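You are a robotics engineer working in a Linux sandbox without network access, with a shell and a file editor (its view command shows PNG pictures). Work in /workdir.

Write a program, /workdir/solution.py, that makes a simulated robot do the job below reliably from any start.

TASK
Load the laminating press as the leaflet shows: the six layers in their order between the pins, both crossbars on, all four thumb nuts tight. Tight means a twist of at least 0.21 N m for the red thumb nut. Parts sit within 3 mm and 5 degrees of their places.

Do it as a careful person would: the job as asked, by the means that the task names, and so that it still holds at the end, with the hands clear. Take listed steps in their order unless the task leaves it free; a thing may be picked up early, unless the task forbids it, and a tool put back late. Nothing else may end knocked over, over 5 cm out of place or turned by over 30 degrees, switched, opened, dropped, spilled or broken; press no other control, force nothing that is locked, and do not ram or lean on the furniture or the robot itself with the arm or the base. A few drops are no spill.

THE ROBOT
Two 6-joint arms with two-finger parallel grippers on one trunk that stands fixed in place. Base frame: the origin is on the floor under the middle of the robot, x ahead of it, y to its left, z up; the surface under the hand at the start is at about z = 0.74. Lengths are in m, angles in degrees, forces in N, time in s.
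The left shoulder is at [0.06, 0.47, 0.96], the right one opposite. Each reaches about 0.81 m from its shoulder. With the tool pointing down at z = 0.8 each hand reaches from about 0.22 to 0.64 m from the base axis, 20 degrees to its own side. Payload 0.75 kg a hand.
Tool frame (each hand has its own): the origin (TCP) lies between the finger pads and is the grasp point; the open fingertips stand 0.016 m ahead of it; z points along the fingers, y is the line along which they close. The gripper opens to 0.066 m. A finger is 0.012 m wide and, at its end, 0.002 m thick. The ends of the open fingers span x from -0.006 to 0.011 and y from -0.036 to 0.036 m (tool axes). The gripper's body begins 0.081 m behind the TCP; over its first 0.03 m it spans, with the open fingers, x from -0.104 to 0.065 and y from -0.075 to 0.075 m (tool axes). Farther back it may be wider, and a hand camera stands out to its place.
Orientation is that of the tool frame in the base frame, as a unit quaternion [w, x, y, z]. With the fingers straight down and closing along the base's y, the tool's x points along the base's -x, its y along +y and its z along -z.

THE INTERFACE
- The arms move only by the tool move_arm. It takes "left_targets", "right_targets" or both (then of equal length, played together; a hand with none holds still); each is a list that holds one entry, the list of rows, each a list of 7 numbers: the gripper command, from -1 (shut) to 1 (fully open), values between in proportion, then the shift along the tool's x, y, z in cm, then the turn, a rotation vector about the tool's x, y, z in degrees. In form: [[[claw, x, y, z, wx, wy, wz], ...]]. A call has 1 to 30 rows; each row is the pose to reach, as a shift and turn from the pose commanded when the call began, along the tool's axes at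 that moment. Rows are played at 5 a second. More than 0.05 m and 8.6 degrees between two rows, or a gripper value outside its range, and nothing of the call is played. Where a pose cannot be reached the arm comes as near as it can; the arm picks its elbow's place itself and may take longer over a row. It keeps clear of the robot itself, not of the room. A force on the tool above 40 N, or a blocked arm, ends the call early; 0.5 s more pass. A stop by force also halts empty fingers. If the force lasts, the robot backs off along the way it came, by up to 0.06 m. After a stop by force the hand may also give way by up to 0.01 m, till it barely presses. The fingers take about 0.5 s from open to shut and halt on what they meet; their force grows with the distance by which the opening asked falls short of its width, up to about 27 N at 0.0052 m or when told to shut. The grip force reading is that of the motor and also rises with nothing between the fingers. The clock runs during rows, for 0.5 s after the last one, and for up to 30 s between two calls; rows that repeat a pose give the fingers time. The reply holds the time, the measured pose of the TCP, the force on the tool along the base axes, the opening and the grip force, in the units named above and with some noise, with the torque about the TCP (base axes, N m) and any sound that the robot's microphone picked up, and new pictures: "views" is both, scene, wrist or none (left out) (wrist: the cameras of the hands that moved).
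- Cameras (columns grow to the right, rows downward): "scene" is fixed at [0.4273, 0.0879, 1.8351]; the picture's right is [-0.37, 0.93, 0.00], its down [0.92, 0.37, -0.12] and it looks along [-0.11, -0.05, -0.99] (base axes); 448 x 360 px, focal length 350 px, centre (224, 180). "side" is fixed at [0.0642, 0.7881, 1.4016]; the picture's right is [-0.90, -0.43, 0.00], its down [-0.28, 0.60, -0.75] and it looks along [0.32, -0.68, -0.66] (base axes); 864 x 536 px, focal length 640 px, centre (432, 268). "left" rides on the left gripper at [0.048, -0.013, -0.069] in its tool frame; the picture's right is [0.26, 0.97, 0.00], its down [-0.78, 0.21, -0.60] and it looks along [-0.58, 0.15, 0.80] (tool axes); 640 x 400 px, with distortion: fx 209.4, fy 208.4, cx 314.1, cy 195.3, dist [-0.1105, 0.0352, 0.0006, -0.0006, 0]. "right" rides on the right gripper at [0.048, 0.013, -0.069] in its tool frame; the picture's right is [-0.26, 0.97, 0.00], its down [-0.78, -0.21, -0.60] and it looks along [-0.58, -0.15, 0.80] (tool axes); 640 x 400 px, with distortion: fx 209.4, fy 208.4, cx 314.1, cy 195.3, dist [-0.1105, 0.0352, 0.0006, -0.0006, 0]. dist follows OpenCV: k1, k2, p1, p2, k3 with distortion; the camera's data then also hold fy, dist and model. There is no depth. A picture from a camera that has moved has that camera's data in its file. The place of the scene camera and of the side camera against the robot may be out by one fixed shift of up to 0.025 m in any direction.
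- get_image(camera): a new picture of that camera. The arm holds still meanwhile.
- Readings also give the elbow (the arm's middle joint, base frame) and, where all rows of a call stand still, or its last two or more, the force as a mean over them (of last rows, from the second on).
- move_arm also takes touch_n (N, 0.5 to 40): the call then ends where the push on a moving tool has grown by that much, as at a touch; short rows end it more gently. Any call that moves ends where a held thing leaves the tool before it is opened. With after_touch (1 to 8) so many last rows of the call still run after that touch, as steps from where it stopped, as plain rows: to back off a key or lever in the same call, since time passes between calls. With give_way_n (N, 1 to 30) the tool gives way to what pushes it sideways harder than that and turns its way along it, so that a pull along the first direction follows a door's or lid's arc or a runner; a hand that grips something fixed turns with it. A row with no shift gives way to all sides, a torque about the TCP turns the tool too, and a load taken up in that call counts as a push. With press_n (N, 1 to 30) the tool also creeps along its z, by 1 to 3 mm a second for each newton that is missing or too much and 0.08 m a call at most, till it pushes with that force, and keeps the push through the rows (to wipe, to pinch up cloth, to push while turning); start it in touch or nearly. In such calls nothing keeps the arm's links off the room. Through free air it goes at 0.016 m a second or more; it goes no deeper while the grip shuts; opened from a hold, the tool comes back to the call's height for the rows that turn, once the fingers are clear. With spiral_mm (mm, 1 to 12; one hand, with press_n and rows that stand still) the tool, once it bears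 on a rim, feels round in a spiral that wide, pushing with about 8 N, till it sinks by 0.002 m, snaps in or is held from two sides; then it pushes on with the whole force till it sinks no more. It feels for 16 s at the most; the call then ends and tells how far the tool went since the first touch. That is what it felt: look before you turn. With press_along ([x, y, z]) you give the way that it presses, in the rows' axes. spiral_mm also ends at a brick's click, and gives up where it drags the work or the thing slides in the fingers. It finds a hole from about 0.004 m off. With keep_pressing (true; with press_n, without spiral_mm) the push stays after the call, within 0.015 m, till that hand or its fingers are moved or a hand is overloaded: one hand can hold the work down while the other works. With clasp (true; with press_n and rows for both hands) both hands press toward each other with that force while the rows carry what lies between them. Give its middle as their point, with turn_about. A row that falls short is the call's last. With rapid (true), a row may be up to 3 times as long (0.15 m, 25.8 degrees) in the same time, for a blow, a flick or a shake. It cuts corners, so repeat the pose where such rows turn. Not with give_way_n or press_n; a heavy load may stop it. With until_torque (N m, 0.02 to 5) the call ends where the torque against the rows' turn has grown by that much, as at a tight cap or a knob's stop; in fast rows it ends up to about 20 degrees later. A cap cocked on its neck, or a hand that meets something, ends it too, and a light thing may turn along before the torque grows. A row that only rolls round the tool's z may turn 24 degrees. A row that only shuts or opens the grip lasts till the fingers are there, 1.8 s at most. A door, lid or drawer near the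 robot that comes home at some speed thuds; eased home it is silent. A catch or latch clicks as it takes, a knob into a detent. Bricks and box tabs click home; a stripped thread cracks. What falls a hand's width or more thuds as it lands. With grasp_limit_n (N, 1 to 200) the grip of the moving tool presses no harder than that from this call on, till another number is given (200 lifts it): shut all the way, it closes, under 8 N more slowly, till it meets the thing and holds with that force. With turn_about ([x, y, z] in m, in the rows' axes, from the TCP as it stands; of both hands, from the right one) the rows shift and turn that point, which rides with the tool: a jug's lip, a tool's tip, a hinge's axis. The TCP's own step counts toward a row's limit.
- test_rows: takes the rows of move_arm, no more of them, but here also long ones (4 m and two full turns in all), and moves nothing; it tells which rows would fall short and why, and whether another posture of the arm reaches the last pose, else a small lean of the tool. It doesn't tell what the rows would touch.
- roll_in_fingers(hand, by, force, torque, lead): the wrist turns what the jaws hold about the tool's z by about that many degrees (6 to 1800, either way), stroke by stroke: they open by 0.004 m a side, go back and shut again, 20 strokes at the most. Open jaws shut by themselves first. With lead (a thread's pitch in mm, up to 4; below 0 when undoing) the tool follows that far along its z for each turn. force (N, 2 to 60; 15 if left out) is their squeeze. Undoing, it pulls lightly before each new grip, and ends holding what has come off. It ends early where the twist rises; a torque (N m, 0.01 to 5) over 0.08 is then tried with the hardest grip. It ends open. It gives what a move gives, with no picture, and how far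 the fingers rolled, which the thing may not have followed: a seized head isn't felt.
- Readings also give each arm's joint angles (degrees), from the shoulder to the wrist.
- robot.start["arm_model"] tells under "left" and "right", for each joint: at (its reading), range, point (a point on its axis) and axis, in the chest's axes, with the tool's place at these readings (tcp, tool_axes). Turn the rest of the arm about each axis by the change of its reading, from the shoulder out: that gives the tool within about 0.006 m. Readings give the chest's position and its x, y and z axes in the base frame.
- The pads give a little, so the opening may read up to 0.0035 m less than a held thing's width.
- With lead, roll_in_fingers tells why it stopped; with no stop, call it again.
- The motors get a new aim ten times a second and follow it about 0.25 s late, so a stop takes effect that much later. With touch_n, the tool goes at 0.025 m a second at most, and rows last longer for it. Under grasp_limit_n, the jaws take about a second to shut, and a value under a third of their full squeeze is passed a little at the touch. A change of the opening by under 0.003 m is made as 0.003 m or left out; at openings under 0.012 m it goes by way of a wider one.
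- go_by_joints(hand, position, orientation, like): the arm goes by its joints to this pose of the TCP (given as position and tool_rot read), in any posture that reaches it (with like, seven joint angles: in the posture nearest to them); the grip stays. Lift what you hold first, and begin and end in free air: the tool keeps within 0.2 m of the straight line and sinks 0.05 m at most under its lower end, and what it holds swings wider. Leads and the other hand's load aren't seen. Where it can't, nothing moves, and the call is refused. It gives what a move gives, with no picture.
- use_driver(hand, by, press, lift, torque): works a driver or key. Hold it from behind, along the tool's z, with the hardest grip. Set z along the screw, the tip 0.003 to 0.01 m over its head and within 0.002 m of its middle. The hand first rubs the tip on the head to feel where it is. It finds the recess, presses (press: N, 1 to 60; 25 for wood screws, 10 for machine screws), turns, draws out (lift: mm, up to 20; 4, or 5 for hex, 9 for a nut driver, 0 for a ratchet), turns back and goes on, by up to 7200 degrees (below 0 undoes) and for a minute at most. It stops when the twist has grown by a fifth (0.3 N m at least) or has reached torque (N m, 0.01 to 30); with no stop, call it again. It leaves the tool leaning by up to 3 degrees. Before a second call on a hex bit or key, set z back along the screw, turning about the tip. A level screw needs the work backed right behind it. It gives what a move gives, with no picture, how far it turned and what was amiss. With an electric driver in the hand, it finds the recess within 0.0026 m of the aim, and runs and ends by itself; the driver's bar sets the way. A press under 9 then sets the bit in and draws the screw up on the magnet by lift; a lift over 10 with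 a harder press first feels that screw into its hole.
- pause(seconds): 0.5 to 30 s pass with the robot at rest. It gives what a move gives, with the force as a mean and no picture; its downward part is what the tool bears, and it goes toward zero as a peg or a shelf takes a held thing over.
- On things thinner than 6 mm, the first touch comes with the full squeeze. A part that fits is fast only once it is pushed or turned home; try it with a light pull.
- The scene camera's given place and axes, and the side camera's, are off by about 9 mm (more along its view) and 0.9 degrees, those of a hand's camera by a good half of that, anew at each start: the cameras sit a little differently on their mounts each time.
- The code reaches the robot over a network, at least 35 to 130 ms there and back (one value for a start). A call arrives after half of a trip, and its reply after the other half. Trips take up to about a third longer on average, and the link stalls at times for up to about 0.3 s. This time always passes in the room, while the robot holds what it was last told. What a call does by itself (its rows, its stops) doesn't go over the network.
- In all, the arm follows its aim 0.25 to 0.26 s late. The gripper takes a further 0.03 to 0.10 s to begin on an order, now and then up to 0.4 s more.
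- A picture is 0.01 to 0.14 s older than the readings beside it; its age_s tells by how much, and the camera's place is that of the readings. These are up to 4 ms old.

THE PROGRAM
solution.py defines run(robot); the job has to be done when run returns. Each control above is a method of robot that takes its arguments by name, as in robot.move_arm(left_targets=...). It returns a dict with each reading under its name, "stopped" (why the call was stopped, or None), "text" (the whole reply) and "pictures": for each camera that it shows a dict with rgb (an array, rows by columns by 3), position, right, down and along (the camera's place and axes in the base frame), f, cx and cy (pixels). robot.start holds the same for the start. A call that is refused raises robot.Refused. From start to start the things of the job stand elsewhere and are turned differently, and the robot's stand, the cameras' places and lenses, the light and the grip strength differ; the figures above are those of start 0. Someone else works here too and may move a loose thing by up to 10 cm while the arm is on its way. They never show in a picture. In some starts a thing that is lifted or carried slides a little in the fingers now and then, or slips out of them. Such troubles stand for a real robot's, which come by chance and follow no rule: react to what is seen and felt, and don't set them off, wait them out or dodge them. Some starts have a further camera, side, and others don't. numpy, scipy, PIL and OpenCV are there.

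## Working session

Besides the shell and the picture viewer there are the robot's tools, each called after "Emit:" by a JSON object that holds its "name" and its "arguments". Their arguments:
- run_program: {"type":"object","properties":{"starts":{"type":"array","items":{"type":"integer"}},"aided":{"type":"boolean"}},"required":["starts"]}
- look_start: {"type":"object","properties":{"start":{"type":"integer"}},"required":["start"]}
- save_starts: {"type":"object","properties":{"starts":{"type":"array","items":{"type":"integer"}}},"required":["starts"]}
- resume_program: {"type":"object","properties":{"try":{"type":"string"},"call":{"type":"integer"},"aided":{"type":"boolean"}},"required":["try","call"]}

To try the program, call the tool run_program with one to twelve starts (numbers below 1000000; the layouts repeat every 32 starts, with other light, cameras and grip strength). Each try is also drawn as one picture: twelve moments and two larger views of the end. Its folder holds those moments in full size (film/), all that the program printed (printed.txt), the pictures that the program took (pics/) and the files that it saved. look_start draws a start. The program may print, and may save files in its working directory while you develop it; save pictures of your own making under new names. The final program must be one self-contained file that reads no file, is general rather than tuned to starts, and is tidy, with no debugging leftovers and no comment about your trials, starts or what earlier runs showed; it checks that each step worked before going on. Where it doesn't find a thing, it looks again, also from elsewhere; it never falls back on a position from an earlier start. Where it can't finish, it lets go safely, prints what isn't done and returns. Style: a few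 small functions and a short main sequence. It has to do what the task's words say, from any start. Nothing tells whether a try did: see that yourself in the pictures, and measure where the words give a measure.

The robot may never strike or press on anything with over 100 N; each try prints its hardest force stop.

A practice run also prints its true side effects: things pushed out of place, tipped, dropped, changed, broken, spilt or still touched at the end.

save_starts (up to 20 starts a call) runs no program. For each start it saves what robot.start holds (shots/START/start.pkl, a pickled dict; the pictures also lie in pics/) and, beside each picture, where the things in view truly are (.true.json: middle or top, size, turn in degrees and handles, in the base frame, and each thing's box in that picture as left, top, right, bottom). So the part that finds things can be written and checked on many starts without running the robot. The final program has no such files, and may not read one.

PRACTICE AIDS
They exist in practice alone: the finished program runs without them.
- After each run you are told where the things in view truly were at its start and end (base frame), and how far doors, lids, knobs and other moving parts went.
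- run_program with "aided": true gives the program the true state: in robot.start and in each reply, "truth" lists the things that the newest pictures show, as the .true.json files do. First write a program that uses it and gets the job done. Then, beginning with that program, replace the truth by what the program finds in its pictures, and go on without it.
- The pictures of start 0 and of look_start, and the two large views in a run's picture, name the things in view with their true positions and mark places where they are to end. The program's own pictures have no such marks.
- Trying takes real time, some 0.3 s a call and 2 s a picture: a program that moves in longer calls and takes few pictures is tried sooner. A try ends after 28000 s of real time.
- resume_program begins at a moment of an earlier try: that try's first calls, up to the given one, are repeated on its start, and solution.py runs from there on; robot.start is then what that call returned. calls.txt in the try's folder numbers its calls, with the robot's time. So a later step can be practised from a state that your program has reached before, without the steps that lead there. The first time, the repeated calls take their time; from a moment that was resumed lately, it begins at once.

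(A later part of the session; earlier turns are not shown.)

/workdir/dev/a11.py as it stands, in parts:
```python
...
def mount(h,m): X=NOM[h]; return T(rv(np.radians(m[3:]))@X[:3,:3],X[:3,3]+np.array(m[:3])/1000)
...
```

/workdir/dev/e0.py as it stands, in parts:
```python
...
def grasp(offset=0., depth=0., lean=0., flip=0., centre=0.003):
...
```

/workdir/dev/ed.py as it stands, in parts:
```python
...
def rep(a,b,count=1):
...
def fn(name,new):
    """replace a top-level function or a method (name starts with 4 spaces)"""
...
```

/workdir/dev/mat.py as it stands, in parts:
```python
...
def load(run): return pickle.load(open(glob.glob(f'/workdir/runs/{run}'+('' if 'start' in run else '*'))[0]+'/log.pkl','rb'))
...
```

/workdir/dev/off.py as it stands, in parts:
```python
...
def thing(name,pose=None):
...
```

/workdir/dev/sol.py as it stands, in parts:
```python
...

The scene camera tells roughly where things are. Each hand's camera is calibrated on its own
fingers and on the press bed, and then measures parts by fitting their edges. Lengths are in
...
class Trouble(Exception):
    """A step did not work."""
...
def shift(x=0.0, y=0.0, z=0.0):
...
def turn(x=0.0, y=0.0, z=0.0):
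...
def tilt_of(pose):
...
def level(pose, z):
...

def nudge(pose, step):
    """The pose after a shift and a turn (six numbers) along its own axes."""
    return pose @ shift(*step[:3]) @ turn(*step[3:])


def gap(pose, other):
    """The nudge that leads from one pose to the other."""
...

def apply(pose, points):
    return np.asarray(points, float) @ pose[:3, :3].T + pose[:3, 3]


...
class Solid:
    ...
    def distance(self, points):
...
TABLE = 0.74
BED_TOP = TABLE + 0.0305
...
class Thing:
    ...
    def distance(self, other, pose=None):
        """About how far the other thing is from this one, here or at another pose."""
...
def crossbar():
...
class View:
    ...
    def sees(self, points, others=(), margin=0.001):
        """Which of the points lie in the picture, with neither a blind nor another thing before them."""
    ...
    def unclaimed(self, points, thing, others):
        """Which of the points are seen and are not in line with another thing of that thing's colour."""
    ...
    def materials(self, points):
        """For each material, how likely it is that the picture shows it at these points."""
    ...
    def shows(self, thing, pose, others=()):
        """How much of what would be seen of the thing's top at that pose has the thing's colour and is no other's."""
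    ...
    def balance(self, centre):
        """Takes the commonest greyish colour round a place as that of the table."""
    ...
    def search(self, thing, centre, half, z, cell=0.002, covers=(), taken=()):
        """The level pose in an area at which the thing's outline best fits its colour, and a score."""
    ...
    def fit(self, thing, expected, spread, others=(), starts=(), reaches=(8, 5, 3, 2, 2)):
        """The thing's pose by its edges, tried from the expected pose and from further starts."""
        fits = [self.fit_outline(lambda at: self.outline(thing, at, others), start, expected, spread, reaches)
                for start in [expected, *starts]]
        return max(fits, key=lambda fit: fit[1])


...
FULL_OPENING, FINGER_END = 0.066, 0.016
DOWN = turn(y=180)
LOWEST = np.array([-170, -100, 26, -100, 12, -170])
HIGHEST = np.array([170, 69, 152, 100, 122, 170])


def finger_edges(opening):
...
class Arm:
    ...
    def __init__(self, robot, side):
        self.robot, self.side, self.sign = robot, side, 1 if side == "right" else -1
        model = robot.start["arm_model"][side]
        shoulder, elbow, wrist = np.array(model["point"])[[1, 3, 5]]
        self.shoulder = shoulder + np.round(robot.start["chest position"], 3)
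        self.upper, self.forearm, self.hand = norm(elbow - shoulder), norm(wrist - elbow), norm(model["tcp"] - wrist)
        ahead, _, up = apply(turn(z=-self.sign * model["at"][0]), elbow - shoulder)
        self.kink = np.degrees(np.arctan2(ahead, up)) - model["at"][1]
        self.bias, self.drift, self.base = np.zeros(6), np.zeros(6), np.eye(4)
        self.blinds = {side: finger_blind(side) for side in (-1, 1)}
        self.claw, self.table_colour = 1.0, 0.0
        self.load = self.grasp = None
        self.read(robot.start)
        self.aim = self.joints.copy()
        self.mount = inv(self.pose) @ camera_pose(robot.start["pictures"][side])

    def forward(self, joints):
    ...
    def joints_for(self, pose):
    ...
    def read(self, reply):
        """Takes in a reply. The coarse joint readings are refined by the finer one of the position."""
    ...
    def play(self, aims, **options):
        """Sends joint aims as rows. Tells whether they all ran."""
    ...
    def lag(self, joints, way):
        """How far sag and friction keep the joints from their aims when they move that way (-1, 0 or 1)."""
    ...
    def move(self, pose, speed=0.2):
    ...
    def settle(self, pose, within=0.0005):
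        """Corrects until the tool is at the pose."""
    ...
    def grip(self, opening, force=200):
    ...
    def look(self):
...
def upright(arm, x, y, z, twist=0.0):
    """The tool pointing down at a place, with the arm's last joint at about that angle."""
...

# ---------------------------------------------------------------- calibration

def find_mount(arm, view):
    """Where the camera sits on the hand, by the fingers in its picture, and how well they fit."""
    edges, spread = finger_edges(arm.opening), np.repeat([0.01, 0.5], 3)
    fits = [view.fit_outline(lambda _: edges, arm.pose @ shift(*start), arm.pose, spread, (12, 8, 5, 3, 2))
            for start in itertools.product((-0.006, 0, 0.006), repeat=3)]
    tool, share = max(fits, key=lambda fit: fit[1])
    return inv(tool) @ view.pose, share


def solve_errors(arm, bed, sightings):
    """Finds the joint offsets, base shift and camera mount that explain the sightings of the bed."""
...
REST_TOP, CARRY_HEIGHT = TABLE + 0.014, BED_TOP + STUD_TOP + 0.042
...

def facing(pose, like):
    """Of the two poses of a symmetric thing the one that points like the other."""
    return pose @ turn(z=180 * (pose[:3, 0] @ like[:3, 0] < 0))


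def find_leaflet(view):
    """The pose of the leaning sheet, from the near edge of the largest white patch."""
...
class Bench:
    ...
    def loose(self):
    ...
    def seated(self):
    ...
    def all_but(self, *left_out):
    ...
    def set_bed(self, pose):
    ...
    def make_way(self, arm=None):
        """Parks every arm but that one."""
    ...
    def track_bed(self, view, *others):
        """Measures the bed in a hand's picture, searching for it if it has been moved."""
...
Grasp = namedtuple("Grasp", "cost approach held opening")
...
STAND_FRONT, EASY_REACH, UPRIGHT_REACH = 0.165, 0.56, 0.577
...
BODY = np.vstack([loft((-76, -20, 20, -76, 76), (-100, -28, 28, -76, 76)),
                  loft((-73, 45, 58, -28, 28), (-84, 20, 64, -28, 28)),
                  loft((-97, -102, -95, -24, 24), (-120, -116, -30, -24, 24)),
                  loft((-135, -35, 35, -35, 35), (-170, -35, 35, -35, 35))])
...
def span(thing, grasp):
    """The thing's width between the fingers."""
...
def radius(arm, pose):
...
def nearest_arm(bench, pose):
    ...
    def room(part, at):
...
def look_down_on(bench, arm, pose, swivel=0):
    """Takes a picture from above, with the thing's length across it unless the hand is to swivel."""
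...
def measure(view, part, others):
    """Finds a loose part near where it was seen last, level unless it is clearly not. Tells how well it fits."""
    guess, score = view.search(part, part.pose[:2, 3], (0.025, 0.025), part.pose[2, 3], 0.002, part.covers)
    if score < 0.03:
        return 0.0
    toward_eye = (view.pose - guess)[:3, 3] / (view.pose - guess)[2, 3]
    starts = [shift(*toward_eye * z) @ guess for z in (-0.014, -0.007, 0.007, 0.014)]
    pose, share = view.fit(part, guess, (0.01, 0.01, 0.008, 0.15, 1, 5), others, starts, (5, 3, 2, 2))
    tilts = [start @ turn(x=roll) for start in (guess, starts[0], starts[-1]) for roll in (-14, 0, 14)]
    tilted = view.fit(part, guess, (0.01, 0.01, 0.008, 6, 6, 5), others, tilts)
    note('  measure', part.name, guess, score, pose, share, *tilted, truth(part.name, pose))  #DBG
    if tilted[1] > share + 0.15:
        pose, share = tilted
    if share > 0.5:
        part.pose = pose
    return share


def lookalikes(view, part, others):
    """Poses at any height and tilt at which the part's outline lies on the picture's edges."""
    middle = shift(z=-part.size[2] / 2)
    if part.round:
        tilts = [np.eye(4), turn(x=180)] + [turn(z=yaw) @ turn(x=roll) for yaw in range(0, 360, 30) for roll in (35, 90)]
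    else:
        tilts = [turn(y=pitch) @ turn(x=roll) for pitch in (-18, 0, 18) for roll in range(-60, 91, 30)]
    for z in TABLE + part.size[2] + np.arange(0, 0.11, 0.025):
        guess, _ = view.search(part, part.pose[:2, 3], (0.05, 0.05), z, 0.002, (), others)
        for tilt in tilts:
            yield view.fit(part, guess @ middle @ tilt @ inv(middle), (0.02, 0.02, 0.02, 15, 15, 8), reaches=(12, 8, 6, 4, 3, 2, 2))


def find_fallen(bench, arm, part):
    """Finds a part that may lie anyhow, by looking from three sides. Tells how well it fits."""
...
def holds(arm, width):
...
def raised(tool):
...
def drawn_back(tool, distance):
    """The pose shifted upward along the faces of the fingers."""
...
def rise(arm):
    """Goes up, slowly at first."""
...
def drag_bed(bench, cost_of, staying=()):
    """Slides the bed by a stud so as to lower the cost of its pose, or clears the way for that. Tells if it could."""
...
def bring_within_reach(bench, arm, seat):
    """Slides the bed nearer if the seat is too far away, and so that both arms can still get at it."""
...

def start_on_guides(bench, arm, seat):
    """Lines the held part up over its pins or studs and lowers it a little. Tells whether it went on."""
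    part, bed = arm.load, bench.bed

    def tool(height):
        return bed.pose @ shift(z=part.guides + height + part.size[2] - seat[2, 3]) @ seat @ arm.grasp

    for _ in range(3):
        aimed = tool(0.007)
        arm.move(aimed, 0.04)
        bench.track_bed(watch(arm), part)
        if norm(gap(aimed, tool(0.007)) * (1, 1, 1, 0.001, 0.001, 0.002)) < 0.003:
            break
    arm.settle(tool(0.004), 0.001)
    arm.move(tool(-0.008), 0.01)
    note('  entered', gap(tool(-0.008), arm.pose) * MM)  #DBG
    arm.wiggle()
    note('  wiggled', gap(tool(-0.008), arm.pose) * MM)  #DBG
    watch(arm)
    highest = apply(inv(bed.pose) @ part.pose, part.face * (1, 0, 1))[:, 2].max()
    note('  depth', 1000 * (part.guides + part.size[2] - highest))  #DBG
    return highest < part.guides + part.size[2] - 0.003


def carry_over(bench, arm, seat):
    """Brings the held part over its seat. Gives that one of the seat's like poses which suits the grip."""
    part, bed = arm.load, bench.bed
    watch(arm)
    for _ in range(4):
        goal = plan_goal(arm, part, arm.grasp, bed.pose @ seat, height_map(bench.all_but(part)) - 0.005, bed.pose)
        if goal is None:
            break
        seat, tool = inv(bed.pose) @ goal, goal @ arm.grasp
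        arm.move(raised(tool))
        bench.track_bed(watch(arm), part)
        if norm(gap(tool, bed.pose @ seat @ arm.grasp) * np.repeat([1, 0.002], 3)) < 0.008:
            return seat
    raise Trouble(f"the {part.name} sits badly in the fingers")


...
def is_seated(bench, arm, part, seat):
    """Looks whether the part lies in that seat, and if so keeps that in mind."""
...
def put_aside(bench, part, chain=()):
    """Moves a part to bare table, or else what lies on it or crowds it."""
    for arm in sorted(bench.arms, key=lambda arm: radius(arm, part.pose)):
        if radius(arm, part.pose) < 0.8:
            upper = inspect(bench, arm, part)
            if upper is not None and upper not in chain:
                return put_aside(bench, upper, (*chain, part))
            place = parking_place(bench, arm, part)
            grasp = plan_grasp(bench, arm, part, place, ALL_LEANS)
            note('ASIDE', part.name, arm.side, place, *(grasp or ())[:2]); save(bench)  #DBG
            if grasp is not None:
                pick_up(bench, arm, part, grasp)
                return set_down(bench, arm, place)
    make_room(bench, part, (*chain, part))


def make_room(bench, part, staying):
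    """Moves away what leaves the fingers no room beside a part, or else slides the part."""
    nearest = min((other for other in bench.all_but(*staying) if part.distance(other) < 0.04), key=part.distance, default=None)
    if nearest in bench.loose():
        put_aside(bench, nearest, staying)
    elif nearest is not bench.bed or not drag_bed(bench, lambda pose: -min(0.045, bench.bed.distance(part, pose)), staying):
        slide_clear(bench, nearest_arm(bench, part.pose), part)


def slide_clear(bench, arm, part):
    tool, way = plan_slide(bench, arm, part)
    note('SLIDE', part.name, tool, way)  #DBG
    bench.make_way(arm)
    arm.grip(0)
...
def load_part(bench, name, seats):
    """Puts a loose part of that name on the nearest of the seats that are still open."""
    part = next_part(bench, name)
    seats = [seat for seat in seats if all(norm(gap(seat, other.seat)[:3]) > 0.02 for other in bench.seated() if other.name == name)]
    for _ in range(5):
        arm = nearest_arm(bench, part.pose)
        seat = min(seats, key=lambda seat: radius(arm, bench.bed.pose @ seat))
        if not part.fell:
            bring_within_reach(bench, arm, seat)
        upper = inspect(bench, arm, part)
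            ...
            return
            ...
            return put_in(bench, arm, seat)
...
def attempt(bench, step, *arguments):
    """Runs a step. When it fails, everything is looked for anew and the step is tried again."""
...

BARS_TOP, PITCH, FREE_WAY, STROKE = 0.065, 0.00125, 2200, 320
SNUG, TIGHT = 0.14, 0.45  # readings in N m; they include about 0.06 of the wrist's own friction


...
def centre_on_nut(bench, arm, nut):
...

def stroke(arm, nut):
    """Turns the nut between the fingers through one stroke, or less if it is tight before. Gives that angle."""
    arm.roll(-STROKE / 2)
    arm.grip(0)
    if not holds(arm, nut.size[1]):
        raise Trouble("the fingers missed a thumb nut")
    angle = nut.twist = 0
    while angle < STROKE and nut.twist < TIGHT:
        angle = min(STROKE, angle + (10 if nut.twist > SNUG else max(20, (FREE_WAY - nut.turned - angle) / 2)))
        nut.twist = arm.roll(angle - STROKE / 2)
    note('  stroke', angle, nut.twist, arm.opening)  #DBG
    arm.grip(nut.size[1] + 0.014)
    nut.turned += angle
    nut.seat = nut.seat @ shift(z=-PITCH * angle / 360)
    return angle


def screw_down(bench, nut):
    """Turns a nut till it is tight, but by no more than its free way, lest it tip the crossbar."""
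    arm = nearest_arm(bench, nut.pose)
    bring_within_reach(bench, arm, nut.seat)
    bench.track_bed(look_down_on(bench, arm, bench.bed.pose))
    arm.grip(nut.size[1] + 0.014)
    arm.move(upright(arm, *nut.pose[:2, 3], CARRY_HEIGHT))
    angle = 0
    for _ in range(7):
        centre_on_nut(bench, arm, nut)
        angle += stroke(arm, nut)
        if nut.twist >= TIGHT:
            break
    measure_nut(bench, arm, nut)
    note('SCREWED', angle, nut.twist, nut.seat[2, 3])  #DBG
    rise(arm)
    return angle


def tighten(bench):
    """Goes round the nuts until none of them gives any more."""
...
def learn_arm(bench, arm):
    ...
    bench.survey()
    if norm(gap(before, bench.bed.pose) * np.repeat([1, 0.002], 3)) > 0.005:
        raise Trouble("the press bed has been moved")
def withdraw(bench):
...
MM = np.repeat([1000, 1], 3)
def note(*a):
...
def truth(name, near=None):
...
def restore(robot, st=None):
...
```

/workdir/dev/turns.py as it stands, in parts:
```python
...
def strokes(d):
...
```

```bash
cd /workdir && cat > dev/t.py <<'P'
from turns import *
for run in sys.argv[1:]:
    o=strokes('/workdir/runs/'+run);cum={};print(run)
    for k,a,t,cur in o:
        cum[k]=cum.get(k,0)+t
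        if cum[k]>1950: print(k,cur[0][5],round(a),round(cum[k]-t),'->',round(cum[k]),' '.join(f"{c[0]:.0f}:{c[1]*100:.0f}" for c in cur))
P
cd dev; python3 t.py 026_start64 026_start73 026_start70 023_start8; grep -i "turn\|nut" ../runs/026_start64/calls.txt | head -3; python3 - <<'P'
import pickle
L=pickle.load(open('/workdir/runs/026_start64/log.pkl','rb'))['log']
r=[r for n,kw,r in L if r.get('truth')][-1]
print([t for t in r['truth'] if 'nut' in t['name'] or 'press' in t['name']][:2]); print(r.keys())
P
```

```text
026_start64
(1, 0) 532 320 1912 -> 2227 140:4 70:7 35:7 20:7 20:1 20:5 15:4
(0, 0) 585 320 1922 -> 2238 140:8 70:7 35:7 20:5 20:4 20:4 15:1
(1, 1) 655 277 1895 -> 2160 139:10 70:17 10:14 30:27 10:31 10:29 9:61
(0, 1) 710 272 1901 -> 2160 139:8 70:12 35:23 10:20 10:24 8:81
(1, 0) 733 17 2227 -> 2238 17:54
(0, 0) 747 17 2238 -> 2248 17:61
(1, 1) 766 17 2160 -> 2160 17:64
(0, 1) 781 60 2160 -> 2151 19:13 20:7 20:1
(0, 1) 801 18 2151 -> 2160 18:59
026_start73
(1, 1) 509 320 1896 -> 2211 140:8 70:6 35:8 20:3 20:2 20:5 15:6
(1, 0) 566 268 1900 -> 2160 139:12 70:16 10:13 30:24 10:28 9:53
(0, 1) 624 320 1918 -> 2235 139:11 70:9 35:12 20:3 20:0 20:10 15:4
(0, 0) 688 278 1897 -> 2160 140:12 70:19 10:8 30:21 10:20 10:29 8:67
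(1, 1) 712 37 2211 -> 2226 18:39 10:43 10:52
(1, 0) 729 38 2160 -> 2161 20:10 18:48
(0, 1) 749 17 2235 -> 2242 17:62
(0, 0) 763 17 2160 -> 2160 17:56
026_start70
(1, 1) 542 320 1890 -> 2205 139:11 70:12 35:9 20:1 20:-1 20:4 16:5
(0, 1) 609 319 1884 -> 2198 140:6 70:9 35:6 20:5 20:6 20:7 15:7
(1, 0) 679 313 1883 -> 2187 140:7 70:6 36:13 19:17 10:15 10:23 9:29 10:36 10:52
(0, 0) 769 303 1922 -> 2217 140:8 70:13 35:9 20:17 10:25 10:38 9:44 10:65
(1, 1) 796 27 2205 -> 2209 18:36 9:66
(0, 1) 811 18 2198 -> 2200 18:52
(1, 0) 830 17 2187 -> 2203 17:65
(0, 0) 845 38 2217 -> 2224 19:18 9:43 9:63
023_start8
(1, 1) 504 320 1899 -> 2214 140:10 70:8 35:2 20:1 20:4 20:7 15:5
(1, 0) 565 319 1908 -> 2221 139:9 70:4 35:5 20:13 20:12 19:17 10:26 5:25
(0, 1) 622 320 1886 -> 2200 140:5 70:-1 35:4 20:5 20:7 20:5 15:6
(0, 0) 680 319 1891 -> 2205 139:12 70:3 35:3 20:4 20:4 19:16 10:17 5:27
(1, 1) 702 28 2214 -> 2229 18:42 9:49
(1, 0) 718 28 2221 -> 2244 18:35 10:48
(0, 1) 735 28 2200 -> 2219 18:35 10:47
(0, 0) 751 48 2205 -> 2244 19:19 10:35 9:44 10:47
[{'name': 'press bed', 'centre': [0.33, -0.008, 0.8], 'size': [0.27, 0.15, 0.12], 'yaw': -9.0, 'tilt': 0, 'foot_top_z': [0.74, 0.86]}, {'name': 'red thumb nut', 'centre': [0.392, 0.033, 0.844], 'size': [0.032, 0.032, 0.018], 'yaw': 127.0, 'tilt': 0, 'foot_top_z': [0.835, 0.853]}]
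dict_keys(['stopped', 'text', 'time_s', 'left_position', 'left_tool_rot', 'left_wrist_force', 'left_ft_torque', 'left_opening', 'left_gripper_force', 'left_joint angles', 'left_elbow', 'right_position', 'right_tool_rot', 'right_wrist_force', 'right_ft_torque', 'right_opening', 'right_gripper_force', 'right_joint angles', 'right_elbow', 'chest position', 'chest axes', 'truth'])
```

```bash
cd /workdir && sed -n 676,684p runs/026_start70/calls.txt | cut -c1-150; cat > solution.py <<'P'
import numpy as np
def run(robot):
    side = 'left' if robot.start['left_position'][2] < 0.9 else 'right'
    out = []
    def state(r):
        T = r['truth']; p = np.array(r[side + '_position'])
        n = min((t for t in T if 'nut' in t['name']), key=lambda t: np.linalg.norm((t['centre'] - p)[:2]))
        b = [t for t in T if 'press' in t['name']][0]
        return -(n['yaw'] - b['yaw'])
    def roll(a, claw=-1, views='wrist', hold=1):
        n = int(abs(a) / 20) + 1
        return robot.move_arm(**{side + '_targets': [[[claw, 0, 0, 0, 0, 0, a * min(1, (i + 1) / n)] for i in range(n + hold)]]}, views=views, until_torque=1.0) if a else robot.move_arm(**{side + '_targets': [[[claw, 0, 0, 0, 0, 0, 0]] * hold]}, views=views)
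    r = roll(0); last = state(r); total = 1883
    def step(a, **k):
        nonlocal last, total
        r = roll(a, **k); s = state(r); total += (s - last + 100) % 360 - 100; last = s
        out.append(f"{total:.0f}:{r[side + '_ft_torque'][2] * 100:.0f}" + ('!' + r['stopped'][:30] if r['stopped'] else '') + (' H' if 'heard' in r['text'] else ''))
        return r
    step(190)
    for i in range(31):
        r = step(4)
        if r[side + '_ft_torque'][2] > 0.3:
            out.append('p'); r = step(0, hold=10)
        if r[side + '_ft_torque'][2] > 0.65 or r[side + '_opening'] < 0.025: break
    print(' '.join(out))
P
```

```text
676 1587.9 s move_arm
677 1588.9 s move_arm
678 1589.9 s move_arm
679 1591.1 s move_arm
680 1593.3 s move_arm
681 1594.9 s move_arm
682 1596.1 s move_arm
683 1597.1 s move_arm
684 1598.1 s move_arm
```

Emit:
{"name": "resume_program", "arguments": {"try": "026_start70", "call": 679, "aided": true}}

```text
start 70: the program ran to its end; ended at 1639 s after 38 calls; force stops 0; side effects: pr nut1 is still touched; picture: runs/027_start70/film.png
truly, at the start (base frame, m): press bed middle [0.398, 0.039, 0.8], turned 174.0 degrees; cork pad middle [0.46, 0.269, 0.756], turned -91.0 degrees; green backing strip middle [0.314, -0.301, 0.755], turned -104.0 degrees; plywood core middle [0.321, 0.26, 0.763], turned 64.0 degrees; white laminate strip middle [0.3, 0.272, 0.755], turned -91.0 degrees; cork pad middle [0.475, -0.34, 0.756], turned -104.0 degrees; black caul middle [0.338, -0.343, 0.765], turned 93.0 degrees; beech crossbar middle [0.58, 0.098, 0.749], turned -95.0 degrees; beech crossbar middle [0.509, -0.135, 0.749], turned -89.0 degrees; red thumb nut middle [0.595, 0.328, 0.749], turned -97.0 degrees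; red thumb nut middle [0.555, 0.255, 0.749], turned -11.0 degrees; red thumb nut middle [0.563, -0.148, 0.749], turned -171.0 degrees; red thumb nut middle [0.676, -0.259, 0.749], turned 73.0 degrees; batten rest middle [0.38, 0.271, 0.747], turned -91.0 degrees; batten rest middle [0.397, -0.321, 0.747], turned -104.0 degrees
truly, at the end (base frame, m): press bed middle [0.393, -0.016, 0.8], turned 179.0 degrees; cork pad middle [0.393, -0.016, 0.796], turned -1.0 degrees; green backing strip middle [0.394, -0.016, 0.776], turned 179.0 degrees; plywood core middle [0.393, -0.016, 0.784], turned 179.0 degrees; white laminate strip middle [0.394, -0.015, 0.793], turned -1.0 degrees; cork pad middle [0.393, -0.016, 0.772], turned 179.0 degrees; black caul middle [0.393, -0.016, 0.808], turned 179.0 degrees; beech crossbar middle [0.448, -0.016, 0.826], turned -90.0 degrees; beech crossbar middle [0.339, -0.014, 0.826], turned -92.0 degrees; red thumb nut middle [0.449, 0.033, 0.851], turned -69.0 degrees; red thumb nut middle [0.339, 0.035, 0.844], turned 123.0 degrees; red thumb nut middle [0.337, -0.065, 0.844], turned 2.0 degrees; red thumb nut middle [0.447, -0.067, 0.844], turned 133.0 degrees; batten rest middle [0.38, 0.271, 0.747], turned -91.0 degrees; batten rest middle [0.397, -0.321, 0.747], turned -104.0 degrees; leaflet middle [0.794, 0.068, 0.873], turned -70.0 degrees
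2069:9 2073:10 2077:6 2081:5 2085:8 2089:13 2093:5 2096:6 2100:7 2104:10 2108:7 2112:9 2116:9 2120:9 2124:14 2128:11 2132:14 2136:16 2140:17 2143:14 2147:15 2151:23 2155:21 2159:17 2163:25 2166:23 2170:33 p 2170:18 2173:30 2177:40 p 2177:24 2180:38 p 2181:23 2184:42 p 2184:30 2187:49 p 2188:33
```

```bash
cd /workdir && python3 dev/build.py && cat > dev/t.py <<'P'
from turns import *
free=[];fine=[];slip=[]
for d in sorted(glob.glob('/workdir/runs/02[36]_*')):
    for k,a,t,cur in strokes(d):
        disp=[1000*np.linalg.norm((c[4]-cur[0][6])[:2]) for c in cur];op=[1000*c[2] for c in cur]
        if a>300 and a-t<10: free.append((max(disp),min(op),max(c[1] for c in cur)))
        elif a-t>40 and a<200: slip.append(d[-2:]+' '+' '.join(f"{c[0]:.0f}:{c[1]*100:.0f}/{x:.1f}/{o:.1f}" for c,x,o in list(zip(cur,disp,op))[:6]))
        elif a<200: fine.append((max(disp),min(op)))
print(np.percentile(free,[0,1,10,50,90,99,100],axis=0).round(2).T)
print(np.percentile(fine,[0,1,10,50,90,99,100],axis=0).round(2).T)
print('\n'.join(slip[:26]))
P
cd dev; python3 t.py
```

```text
1572 lines
[[ 0.00e+00  0.00e+00  2.00e-01  6.40e-01  1.39e+00  3.09e+00  3.88e+00]
 [ 2.85e+01  2.85e+01  2.86e+01  2.88e+01  2.98e+01  3.09e+01  3.10e+01]
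 [-3.00e-02  0.00e+00  2.00e-02  6.00e-02  1.10e-01  5.00e-01  6.50e-01]]
[[ 0.    0.07  0.21  0.82  2.23  8.06  8.38]
 [26.1  26.37 28.5  29.   30.1  30.43 30.5 ]]
28 18:20/3.4/28.7 10:37/3.3/28.7 10:25/4.6/28.7 11:9/9.8/24.5 20:19/13.3/17.1 10:25/14.5/14.3
29 18:42/1.0/29.5 12:7/4.3/28.5 20:7/9.9/24.5 20:1/15.0/0.0
29 19:11/3.7/29.5 19:38/7.5/27.6 12:-10/10.8/23.6 20:3/13.4/0.0
29 19:29/2.2/30.1 10:23/4.6/28.5 10:36/6.1/28.2 11:-6/9.8/24.2 20:0/10.8/0.0
29 18:33/1.2/28.8 10:41/1.8/29.5 11:0/5.0/27.9 17:62/10.0/26.4
30 19:29/1.3/29.9 11:11/4.5/27.5 20:12/15.0/10.4 20:-6/17.9/0.0
31 18:32/2.9/30.2 10:30/4.8/28.5 10:32/5.2/28.3 11:22/5.3/25.5 10:37/7.6/22.7 11:17/10.9/18.0
31 19:22/0.3/28.8 10:22/0.4/28.8 10:28/0.5/28.8 9:42/1.5/29.0 11:2/3.6/29.5 19:34/8.9/26.5
31 19:26/4.8/28.5 10:32/4.5/28.5 11:-12/8.0/24.0 20:2/13.1/16.0 20:2/11.0/0.0
31 19:20/3.8/29.0 10:32/5.2/28.8 10:41/4.0/28.8 12:-2/6.2/27.2 18:45/6.6/24.5
64 19:13/3.9/27.9 20:7/7.9/23.7 20:1/14.4/0.0
67 18:44/0.7/28.9 11:22/3.2/28.8 11:10/6.4/26.3 18:56/10.0/24.8
77 18:34/1.3/29.0 10:40/2.2/29.9 11:20/5.2/27.7 10:20/7.5/26.6 9:61/8.8/25.7
86 18:42/1.2/30.1 11:14/4.3/28.5 20:10/8.0/25.6 19:27/12.1/18.6 11:1/15.4/0.0
86 18:40/0.9/30.4 11:13/3.4/30.1 20:15/8.0/27.8 10:18/10.2/24.6 10:10/12.7/22.1 20:-1/12.9/14.1
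86 18:39/0.5/30.1 11:17/2.3/30.4 10:21/5.1/28.8 10:30/6.8/28.2 11:21/9.8/25.0 10:6/12.0/22.1
86 18:34/0.8/29.8 10:36/2.5/29.8 10:22/5.7/27.8 10:23/8.4/26.9 11:22/11.7/23.0 10:25/14.2/19.5
86 18:37/0.2/29.8 10:32/1.8/30.7 11:14/4.7/29.1 20:12/9.3/26.2 19:35/11.2/21.1 11:10/11.3/15.7
86 19:36/1.4/30.7 11:9/4.0/29.8 19:39/9.2/27.8 12:0/12.2/23.0 20:6/14.0/15.0 20:3/11.6/0.0
86 18:39/0.2/29.8 10:40/0.9/30.7 11:16/3.9/29.4 10:36/6.3/28.5 8:73/6.6/27.8
86 19:14/1.1/28.8 19:40/0.6/29.1 10:32/0.9/29.4 10:32/2.6/30.4 10:9/5.9/28.2 20:19/10.9/25.6
86 18:43/0.2/29.8 10:39/1.4/30.7 11:8/4.7/29.1 20:26/8.6/27.2 11:3/11.7/23.0 20:-9/15.3/15.4
86 18:39/0.6/30.1 11:9/2.1/30.4 20:26/7.1/28.5 11:9/9.4/25.9 19:33/13.8/21.1 11:10/14.1/15.0
86 20:8/3.1/30.1 19:33/7.7/28.2 11:4/11.4/24.0 20:-1/14.6/16.6 20:3/10.4/0.0
86 20:9/3.6/29.4 19:19/8.8/27.8 11:-1/11.8/23.4 20:5/15.1/16.0 20:-2/12.2/0.0
86 18:35/0.5/30.1 10:40/2.3/30.7 11:15/5.1/29.1 10:22/7.3/28.2 9:50/9.1/27.8
```

```bash
cd /workdir && python3 - <<'P'
import sys; sys.path.insert(0,'dev')
from ed import *
rep('''BARS_TOP, PITCH, FREE_WAY, STROKE = 0.065, 0.00125, 2200, 320
SNUG, TIGHT = 0.14, 0.45  # readings in N m; they include about 0.06 of the wrist's own friction
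''','''BARS_TOP, PITCH, FREE_WAY, STROKE = 0.065, 0.00125, 2160, 320
TIGHT, FIRM = 0.36, 0.55  # readings in N m, the least and the aim; they include about 0.08 of the wrist's friction
''')
fn('stroke','''
def stroke(arm, nut):
    """Turns the nut through one stroke, or till it is firm or the fingers slip. Gives how far it went slack."""
    arm.roll(-STROKE / 2)
    arm.grip(0)
    if not holds(arm, nut.size[1]):
        raise Trouble("the fingers missed a thumb nut")
    start, angle, slack, nut.twist = arm.pose, 0, 0, 0
    seen = []  #DBG
    while angle < min(STROKE, slack + 40) and nut.twist < FIRM:
        step = min(STROKE - angle, max(4, (FREE_WAY - nut.turned) / 2))
        angle, nut.turned = angle + step, nut.turned + step
        nut.twist = max(nut.twist, arm.roll(angle - STROKE / 2))
        slack = angle if nut.twist < TIGHT else slack
        seen.append(round(100 * arm.reply[arm.side + '_ft_torque'][2]))  #DBG
        if norm((arm.pose - start)[:2, 3]) > 0.004:
            break
    note('  stroke', angle, slack, nut.twist, arm.opening, norm((arm.pose - start)[:2, 3]), seen)  #DBG
    arm.grip(nut.size[1] + 0.014)
    nut.seat = nut.seat @ shift(z=-PITCH * angle / 360)
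    return slack
''')
fn('screw_down','''
def screw_down(bench, nut):
    """Turns a nut till it is tight, but by little more than its free way, lest it tip the crossbar."""
    arm = nearest_arm(bench, nut.pose)
    bring_within_reach(bench, arm, nut.seat)
    bench.track_bed(look_down_on(bench, arm, bench.bed.pose))
    arm.grip(nut.size[1] + 0.014)
    arm.move(upright(arm, *nut.pose[:2, 3], CARRY_HEIGHT))
    slack = 0
    for _ in range(FREE_WAY // STROKE + 1):
        centre_on_nut(bench, arm, nut)
        slack += stroke(arm, nut)
        if nut.twist >= TIGHT:
            break
    note('SCREWED', slack, nut.twist, nut.seat[2, 3])  #DBG
    rise(arm)
    return slack
''')
rep('''    for _ in range(5):
        if max([attempt(bench, screw_down, nut) for nut in nuts]) <= 60:''','''    for _ in range(5):
        if max([attempt(bench, screw_down, nut) for nut in nuts]) <= 30:''')
P
cat > dev/e21.py <<'P'
def run(robot):
    bench = restore(robot)
    tighten(bench)
    withdraw(bench)
P
python3 - <<'P'
import pickle
print(sorted(pickle.load(open('/workdir/runs/026_start86/log.pkl','rb'))['states'])[-3:])
P
```

```text
[400, 402, 431]
```

```bash
cd /workdir; grep -nv "#DBG" src/p*.py | awk -F: '{l=$0; sub(/^[^:]*:[^:]*:/,"",l); if (length(l)>120) print $1":"$2": "l}' | sed 's/src.//'
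```

```text
p1_geometry.py:144:         self.face = np.array(list(itertools.product(*(np.linspace(-s / 2, s / 2, int(s / 0.004)) for s in size[:2]), [0])))
p1_geometry.py:154:         return self.solids[0].distance(apply(inv(self.pose if pose is None else pose) @ other.pose, other.surface)).min(initial=9)
p2_vision.py:100:         return (self.materials(points)[thing.colour] * self.unclaimed(points, thing, others)).sum() / max(1, self.sees(points).sum())
p3_arm.py:59:         roll, pitch, twist = np.degrees([np.arctan2(w[1, 2], w[0, 2]), np.arccos(w[2, 2]), np.arctan2(w[2, 1], -w[2, 0])])
p3_arm.py:109:             aim = np.clip(reached - self.lag(reached, way), LOWEST - (4, 3, 10, 30, 8, 4), HIGHEST + (4, 0.6, 6, 30, 3, 4))
p3_arm.py:169:         if not self.play([*np.linspace(self.aim, last, 2 + int(norm(last - self.aim) / 23))[1:], last], until_torque=0.6):
p3_arm.py:252:         starts = [nudge(guess, step) for step in np.random.default_rng(0).normal(size=(4, 6)) * np.repeat([0.003, 1.5], 3)]
p4_bench.py:64:         return [thing for thing in [self.bed, self.leaflet, self.rails] + self.loose() + self.seated() if thing not in left_out]
p4_bench.py:124:             pose, share = view.fit(self.bed, expected, (0.01, 0.01, 0.002, 0.4, 0.4, 3), [*self.seated(), *others], reaches=reaches)
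p5_plans.py:24:     if not (arm.reaches(tool) and arm.reaches(raised(tool))) or apply(arm.forward(arm.joints_for(tool)), BODY)[:, 0].min() < STAND_FRONT:
p5_plans.py:48:                                  askew[:3] if thing.thin and tilt_of(thing.pose) < 10 else askew, [0] if thing.is_layer else askew,
p5_plans.py:62:         yield Grasp(cost(*way), pinch @ turn(x=skew) @ turn(z=swivel) @ tool, pinch @ tool, width + slack + abs(swivel) / 1500)
p5_plans.py:115:     cost = from_part + 3 * np.maximum(0, 0.35 - from_bed) + 9 * ((reach < 0.27) | (reach > 0.55) | (points[..., 0] < 0.3))
p6_handling.py:37:         tilts = [np.eye(4), turn(x=180)] + [turn(z=yaw) @ turn(x=roll) for yaw in range(0, 360, 30) for roll in (35, 90)]
p6_handling.py:43:             yield view.fit(part, guess @ middle @ tilt @ inv(middle), (0.02, 0.02, 0.02, 15, 15, 8), reaches=(12, 8, 6, 4, 3, 2, 2))
p6_handling.py:51:         for pose, _ in sorted(lookalikes(view, part, others), key=lambda fit: -fit[1] - view.shows(part, fit[0], others))[:8]:
p6_handling.py:190:         return max(EASY_REACH, radius(arm, pose @ seat)) + sum(max(EASY_REACH, radius(each, pose)) for each in bench.arms) / 2
p6_handling.py:327:     nearest = min((other for other in bench.all_but(*staying) if part.distance(other) < 0.04), key=part.distance, default=None)
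p6_handling.py:330:     elif nearest is not bench.bed or not drag_bed(bench, lambda pose: -min(0.045, bench.bed.distance(part, pose)), staying):
p6_handling.py:361:     seats = [seat for seat in seats if all(norm(gap(seat, other.seat)[:3]) > 0.02 for other in bench.seated() if other.name == name)]
p6_handling.py:368:         if any(norm((bench.bed.pose @ each - part.pose)[:3, 3]) < 0.004 and is_seated(bench, arm, part, each) for each in seats):
p7_nuts.py:22:     tool = upright(arm, *nut.pose[:2, 3], bench.bed.pose[2, 3] + BARS_TOP + 0.007 + FINGER_END, arm.sign * arm.joints[5])
```

```bash
cd /workdir && cp -r src dev/src_026 && python3 - <<'P'
import sys,re,glob; sys.path.insert(0,'dev')
from ed import *
rep('''        self.face = np.array(list(itertools.product(*(np.linspace(-s / 2, s / 2, int(s / 0.004)) for s in size[:2]), [0])))
''','''        xs, ys = (np.linspace(-side / 2, side / 2, int(side / 0.004)) for side in size[:2])
        self.face = np.array(list(itertools.product(xs, ys, [0])))
''')
rep('''        return self.solids[0].distance(apply(inv(self.pose if pose is None else pose) @ other.pose, other.surface)).min(initial=9)
''','''        points = apply(inv(self.pose if pose is None else pose) @ other.pose, other.surface)
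        return self.solids[0].distance(points).min(initial=np.inf)
''')
rep('''        return (self.materials(points)[thing.colour] * self.unclaimed(points, thing, others)).sum() / max(1, self.sees(points).sum())
''','''        own = self.materials(points)[thing.colour] * self.unclaimed(points, thing, others)
        return own.sum() / max(1, self.sees(points).sum())
''')
rep('''        roll, pitch, twist = np.degrees([np.arctan2(w[1, 2], w[0, 2]), np.arccos(w[2, 2]), np.arctan2(w[2, 1], -w[2, 0])])
''','''        roll, twist = np.degrees([np.arctan2(w[1, 2], w[0, 2]), np.arctan2(w[2, 1], -w[2, 0])])
        pitch = np.degrees(np.arccos(np.clip(w[2, 2], -1, 1)))
''')
rep('''            aim = np.clip(reached - self.lag(reached, way), LOWEST - (4, 3, 10, 30, 8, 4), HIGHEST + (4, 0.6, 6, 30, 3, 4))
''','''            aim = np.clip(reached - self.lag(reached, way), *AIM_LIMITS)
''')
rep('''HIGHEST = np.array([170, 69, 152, 100, 122, 170])
''','''HIGHEST = np.array([170, 69, 152, 100, 122, 170])
AIM_LIMITS = LOWEST - (4, 3, 10, 30, 8, 4), HIGHEST + (4, 0.6, 6, 30, 3, 4)
''')
rep('''        if not self.play([*np.linspace(self.aim, last, 2 + int(norm(last - self.aim) / 23))[1:], last], until_torque=0.6):
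''','''        aims = np.linspace(self.aim, last, 2 + int(norm(last - self.aim) / 23))
        if not self.play([*aims[1:], last], until_torque=0.6):
''')
fn('calibrate','''
def sight_bed(arm, view, bed, guess):
    """The joint angles, the bed's pose before the camera and the weight of that; None if it is not made out."""
    steps = np.random.default_rng(0).normal(size=(4, 6)) * np.repeat([0.003, 1.5], 3)
    seen, share = view.fit(bed, guess, np.repeat([0.02, 4], 3), guesses=[nudge(guess, step) for step in steps],
                           reaches=(12, 8, 6, 4, 3, 3, 2, 2))
    note('calib', arm.side, round(share, 2), gap(bed.pose, seen))  #DBG
    if share < 0.55:
        return None
    doubt = inv(view.certainty) + np.diag(np.repeat([0.0003, 0.12], 3) ** 2)
    return arm.joints, inv(view.pose) @ seen, np.linalg.cholesky(inv(doubt)).T


def calibrate(arm, bed):
    """Looks at the bed with the wrist turned in several ways and learns the arm's errors from it."""
    toward = bed.pose[:2, 3] - arm.shoulder[:2]
    sightings, mounts = [], []
    for back, height, twist in VIEWPOINTS:
        x, y = arm.shoulder[:2] + arm.base[:2, 3] + toward / norm(toward) * (min(norm(toward), 0.55) - back)
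        arm.move(upright(arm, x, y, TABLE + height, twist))
        view, guess = arm.look(), bed.pose
        if len(mounts) < 3:
            mounts.append(find_mount(arm, view))
            arm.finger_mount, _ = max(mounts, key=lambda mount: mount[1])
        if not sightings:
            view.balance((x, y))
            arm.table_colour = view.table_colour
            guess = facing(view.search(bed, guess[:2, 3], (0.09, 0.09), BED_TOP, 0.003)[0], guess)
        sighting = sight_bed(arm, view, bed, guess)
        if sighting:
            sightings.append(sighting)
            solve_errors(arm, bed, sightings)
    note('bias', arm.bias, arm.base[:3, 3], gap(arm.finger_mount, arm.mount), [round(m[1], 2) for m in mounts])  #DBG
    if len(sightings) < 4:
        raise Trouble(f"the {arm.side} hand's camera does not make out the press bed")
''')
rep('''# ---------------------------------------------------------------- calibration

''','''# ---------------------------------------------------------------- calibration

# How far short of the bed and how high above the table the hand is, and how far it is twisted.
VIEWPOINTS = [(0.06, 0.25, 0), (0.08, 0.19, -50), (0, 0.23, -130), (0.14, 0.18, 0), (0, 0.23, 130), (0.02, 0.18, 60)]


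''')
fn('facing','')
rep('''def nudge(pose, step):''','''def facing(pose, like):
    """Of the two poses of a symmetric thing the one that points like the other."""
    return pose @ turn(z=180 * (pose[:3, 0] @ like[:3, 0] < 0))


def nudge(pose, step):''')
rep('''def apply(pose, points):''','''def apart(pose, other):
    """How far two poses differ, a degree counting as 2 mm."""
    return norm(gap(pose, other) * np.repeat([1, 0.002], 3))


def apply(pose, points):''')
rep("norm(gap(tool, bed.pose @ seat @ arm.grasp) * np.repeat([1, 0.002], 3)) < 0.008","apart(tool, bed.pose @ seat @ arm.grasp) < 0.008")
rep("norm(gap(before, bench.bed.pose) * np.repeat([1, 0.002], 3)) > 0.005","apart(before, bench.bed.pose) > 0.005")
rep("        self.mount = inv(self.pose) @ camera_pose","        self.mount = self.finger_mount = inv(self.pose) @ camera_pose")
rep('''        return [thing for thing in [self.bed, self.leaflet, self.rails] + self.loose() + self.seated() if thing not in left_out]
''','''        things = [self.bed, self.leaflet, self.rails, *self.loose(), *self.seated()]
        return [thing for thing in things if thing not in left_out]
''')
fn('    track_bed','''
    def track_bed(self, view, *held):
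        """Measures the bed in a hand's picture, searching for it if it has been moved."""
        expected, others = level(self.bed.pose, BED_TOP), [*self.seated(), *held]
        for reaches in ((6, 4, 3, 2, 2), (14, 10, 6, 4, 3, 2, 2)):
            self.set_bed(expected)
            pose, share = view.fit(self.bed, expected, (0.01, 0.01, 0.002, 0.4, 0.4, 3), others, reaches=reaches)
            note('  bed', gap(expected, pose) * MM, share)  #DBG
            if share > 0.55:
                return self.set_bed(pose)
            colours = {part.colour for part in others}
            guess, _ = view.search(self.bed, expected[:2, 3], (0.12, 0.12), BED_TOP, 0.003, colours)
            expected = facing(guess, expected)
        raise Trouble("the press bed is not where it was")
''')
rep('''    if not (arm.reaches(tool) and arm.reaches(raised(tool))) or apply(arm.forward(arm.joints_for(tool)), BODY)[:, 0].min() < STAND_FRONT:
        return np.inf
''','''    if not (arm.reaches(tool) and arm.reaches(raised(tool))):
        return np.inf
    if apply(arm.forward(arm.joints_for(tool)), BODY)[:, 0].min() < STAND_FRONT:
        return np.inf
''')
fn('grasps','''
def grip_ways(thing, leans):
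    """The face to come from, the offset from the middle, four angles of the hand, and the fingers' spare room."""
    askew, slacks = (0, -5, 5, -12, 12, -24, 24), (0.014, 0.008)
    if thing.round:
        return itertools.product([0], [0], range(0, 360, 15), leans, [0], [0], slacks)
    faces = [face for face in (0, 90, -90) if (thing.pose @ turn(x=face))[2, 2] > 0.35]
    offsets = np.linspace(-0.42, 0.42, 21) * thing.size[0]
    leans = [lean for lean in leans if abs(lean) <= (18 if thing.thin else 54)]
    skews = askew[:3] if thing.thin and tilt_of(thing.pose) < 10 else askew
    return itertools.product(faces, offsets, (0, 180), leans, skews, [0] if thing.is_layer else askew, slacks)


def grip_cost(way):
    face, offset, _, lean, skew, swivel, slack = way
    return (abs(face) / 20 + abs(offset) / 0.016 + (offset / 0.04) ** 2 + abs(lean) / 12 - lean / 100
            + abs(skew) / 4 + abs(swivel) / 5 + 1.5 * (slack < 0.01))


def grasps(thing, leans):
    """Grasps of a thing, in its frame, the cheapest first. Closing fingers square a thing that they meet askew."""
    for way in sorted(grip_ways(thing, leans), key=grip_cost):
        face, offset, yaw, lean, skew, swivel, slack = way
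        width, height = thing.size[[2, 1] if face else [1, 2]]
        depth = min(height + 0.004, 0.01, max(height, thing.pose[2, 3] - TABLE) + 0.002)
        pinch = shift(offset, 0, -thing.size[2] / 2) @ turn(x=face) @ shift(z=height / 2 - depth + 0.004)
        deeper = thing.is_layer * width / 2 * np.sin(np.radians(abs(skew)))
        tool = turn(z=yaw) @ turn(y=lean) @ DOWN @ shift(-0.003, 0, 0.004 + deeper - FINGER_END)
        approach = pinch @ turn(x=skew) @ turn(z=swivel) @ tool
        yield Grasp(grip_cost(way), approach, pinch @ tool, width + slack + abs(swivel) / 1500)
''')
rep('''    cost = from_part + 3 * np.maximum(0, 0.35 - from_bed) + 9 * ((reach < 0.27) | (reach > 0.55) | (points[..., 0] < 0.3))
''','''    awkward = (reach < 0.27) | (reach > 0.55) | (points[..., 0] < 0.3)
    cost = from_part + 3 * np.maximum(0, 0.35 - from_bed) + 9 * awkward
''')
fn('lookalikes','''
def lookalikes(view, part, others):
    """The poses, at any height and tilt, at which the part's outline and colour fit the picture best."""
    middle, fits = shift(z=-part.size[2] / 2), []
    if part.round:
        tilts = [turn(z=yaw) @ turn(x=roll) for yaw in range(0, 360, 30) for roll in (35, 90)] + [turn(), turn(x=180)]
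    else:
        tilts = [turn(y=pitch) @ turn(x=roll) for pitch in (-18, 0, 18) for roll in range(-60, 91, 30)]
    for z in TABLE + part.size[2] + np.arange(0, 0.11, 0.025):
        guess, _ = view.search(part, part.pose[:2, 3], (0.05, 0.05), z, 0.002, (), others)
        fits += [view.fit(part, guess @ middle @ tilt @ inv(middle), (0.02, 0.02, 0.02, 15, 15, 8),
                          reaches=(12, 8, 6, 4, 3, 2, 2)) for tilt in tilts]
    return [pose for pose, _ in sorted(fits, key=lambda fit: -fit[1] - view.shows(part, fit[0], others))[:8]]
''')
rep("for pose, _ in sorted(lookalikes(view, part, others), key=lambda fit: -fit[1] - view.shows(part, fit[0], others))[:8]:","for pose in lookalikes(view, part, others):")
rep('''        return max(EASY_REACH, radius(arm, pose @ seat)) + sum(max(EASY_REACH, radius(each, pose)) for each in bench.arms) / 2
''','''        for_both = sum(max(EASY_REACH, radius(each, pose)) for each in bench.arms) / 2
        return max(EASY_REACH, radius(arm, pose @ seat)) + for_both
''')
fn('make_room','''
def make_room(bench, part, staying):
    """Moves away what leaves the fingers no room beside a part, or else slides the part."""
    def closeness(bed_pose):
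        return -min(0.045, bench.bed.distance(part, bed_pose))

    near = [other for other in bench.all_but(*staying) if part.distance(other) < 0.04]
    nearest = min(near, key=part.distance, default=None)
    if nearest in bench.loose():
        put_aside(bench, nearest, staying)
    elif nearest is not bench.bed or not drag_bed(bench, closeness, staying):
        slide_clear(bench, nearest_arm(bench, part.pose), part)
''')
rep('''    seats = [seat for seat in seats if all(norm(gap(seat, other.seat)[:3]) > 0.02 for other in bench.seated() if other.name == name)]
''','''    taken = [other.seat for other in bench.seated() if other.name == name]
    seats = [seat for seat in seats if all(norm(gap(seat, other)[:3]) > 0.02 for other in taken)]
''')
rep('''        if any(norm((bench.bed.pose @ each - part.pose)[:3, 3]) < 0.004 and is_seated(bench, arm, part, each) for each in seats):
            return
''','''        for each in seats:
            if norm(gap(bench.bed.pose @ each, part.pose)[:3]) < 0.004 and is_seated(bench, arm, part, each):
                return
''')
rep('''    tool = upright(arm, *nut.pose[:2, 3], bench.bed.pose[2, 3] + BARS_TOP + 0.007 + FINGER_END, arm.sign * arm.joints[5])
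''','''    height = bench.bed.pose[2, 3] + BARS_TOP + 0.007 + FINGER_END
    tool = upright(arm, *nut.pose[:2, 3], height, arm.sign * arm.joints[5])
''')
fn('pick_up','''
def close_in(arm, part, grasp):
    """Brings the open fingers to just over the part and measures it again from there."""
    arm.move(raised(drawn_back(part.pose @ grasp.approach, 0.025)))
    for _ in range(3):
        expected = part.pose
        arm.move(drawn_back(expected @ grasp.approach, 0.025), 0.03 if part.fell else 0.08)
        tilt = 0.05 if tilt_of(expected) < 2 else 1.5
        pose, share = arm.look().fit(part, expected, (0.004, 0.004, 0.003, tilt, tilt, 0.01 if part.round else 2))
        note('  near', gap(expected, pose) * MM, share, truth(part.name, pose))  #DBG
        if share < 0.55:
            raise Trouble(f"the {part.name} is not where it was")
        part.pose = pose
        if norm(gap(expected, pose)[:3]) < 0.004:
            return


def pick_up(bench, arm, part, grasp):
    bench.make_way(arm)
    arm.grip(grasp.opening)
    close_in(arm, part, grasp)
    arm.move(part.pose @ grasp.approach, 0.01)
    if part.pose[2, 3] > TABLE + 0.008:
        arm.settle(part.pose @ grasp.approach, 0.0015)
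    note('  at', gap(part.pose @ grasp.approach, arm.pose) * MM)  #DBG
    arm.grip(0, 12 if part.thin else 200)
    part.handled = True
    if not holds(arm, span(part, grasp.held)):
        part.fell = True
        raise Trouble(f"the fingers missed the {part.name}")
    arm.load, arm.grasp = part, grasp.held @ shift(*gap(part.pose @ grasp.approach, arm.pose)[:3] * (1, 0, 1))
    rise(arm)
''')
for p in glob.glob('src/p*.py'):
    s=open(p).read()
    s=re.sub(r'\bstarts\b','guesses',s)
    s=s.replace("others), start, expected","others), guess, expected").replace("for start in [expected, *guesses]","for guess in [expected, *guesses]")
    s=s.replace("arm.pose @ shift(*start)","arm.pose @ shift(*offset)").replace("for start in itertools.product((-0.006","for offset in itertools.product((-0.006")
    s=s.replace("[start @ turn(x=roll) for start in (guess,","[each @ turn(x=roll) for each in (guess,")
    s=s.replace("start, angle, slack, nut.twist = arm.pose","gripped, angle, slack, nut.twist = arm.pose").replace("(arm.pose - start)","(arm.pose - gripped)").replace("start_on_guides","enter_guides")
    open(p,'w').write(s)
P
python3 dev/build.py; python3 dev/lint.py; grep -n "start" src/p*.py | grep -v robot.start; grep -nv "#DBG" src/p*.py | awk -F: '{l=$0; sub(/^[^:]*:[^:]*:/,"",l); if (length(l)>120) print $1":"$2": "l}' | sed 's/src.//'; grep -h "calib" runs/02[346]*/trace.txt | awk '{print $5}' | sort -n | head -8 | tr '\n' ' '
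```

```text
1620 lines
undefined STATE restore
unused __getattr__
unused restore
src/p6_handling.py:59:    FALLEN.append(dict(view=len(VIEWS) - 3, name=part.name, start=part.pose, index=bench.parts.index(part), call=len(LOG))); save(bench)  #DBG
0.48 0.49 0.51 0.52 0.71 0.71 0.72 0.72 
```

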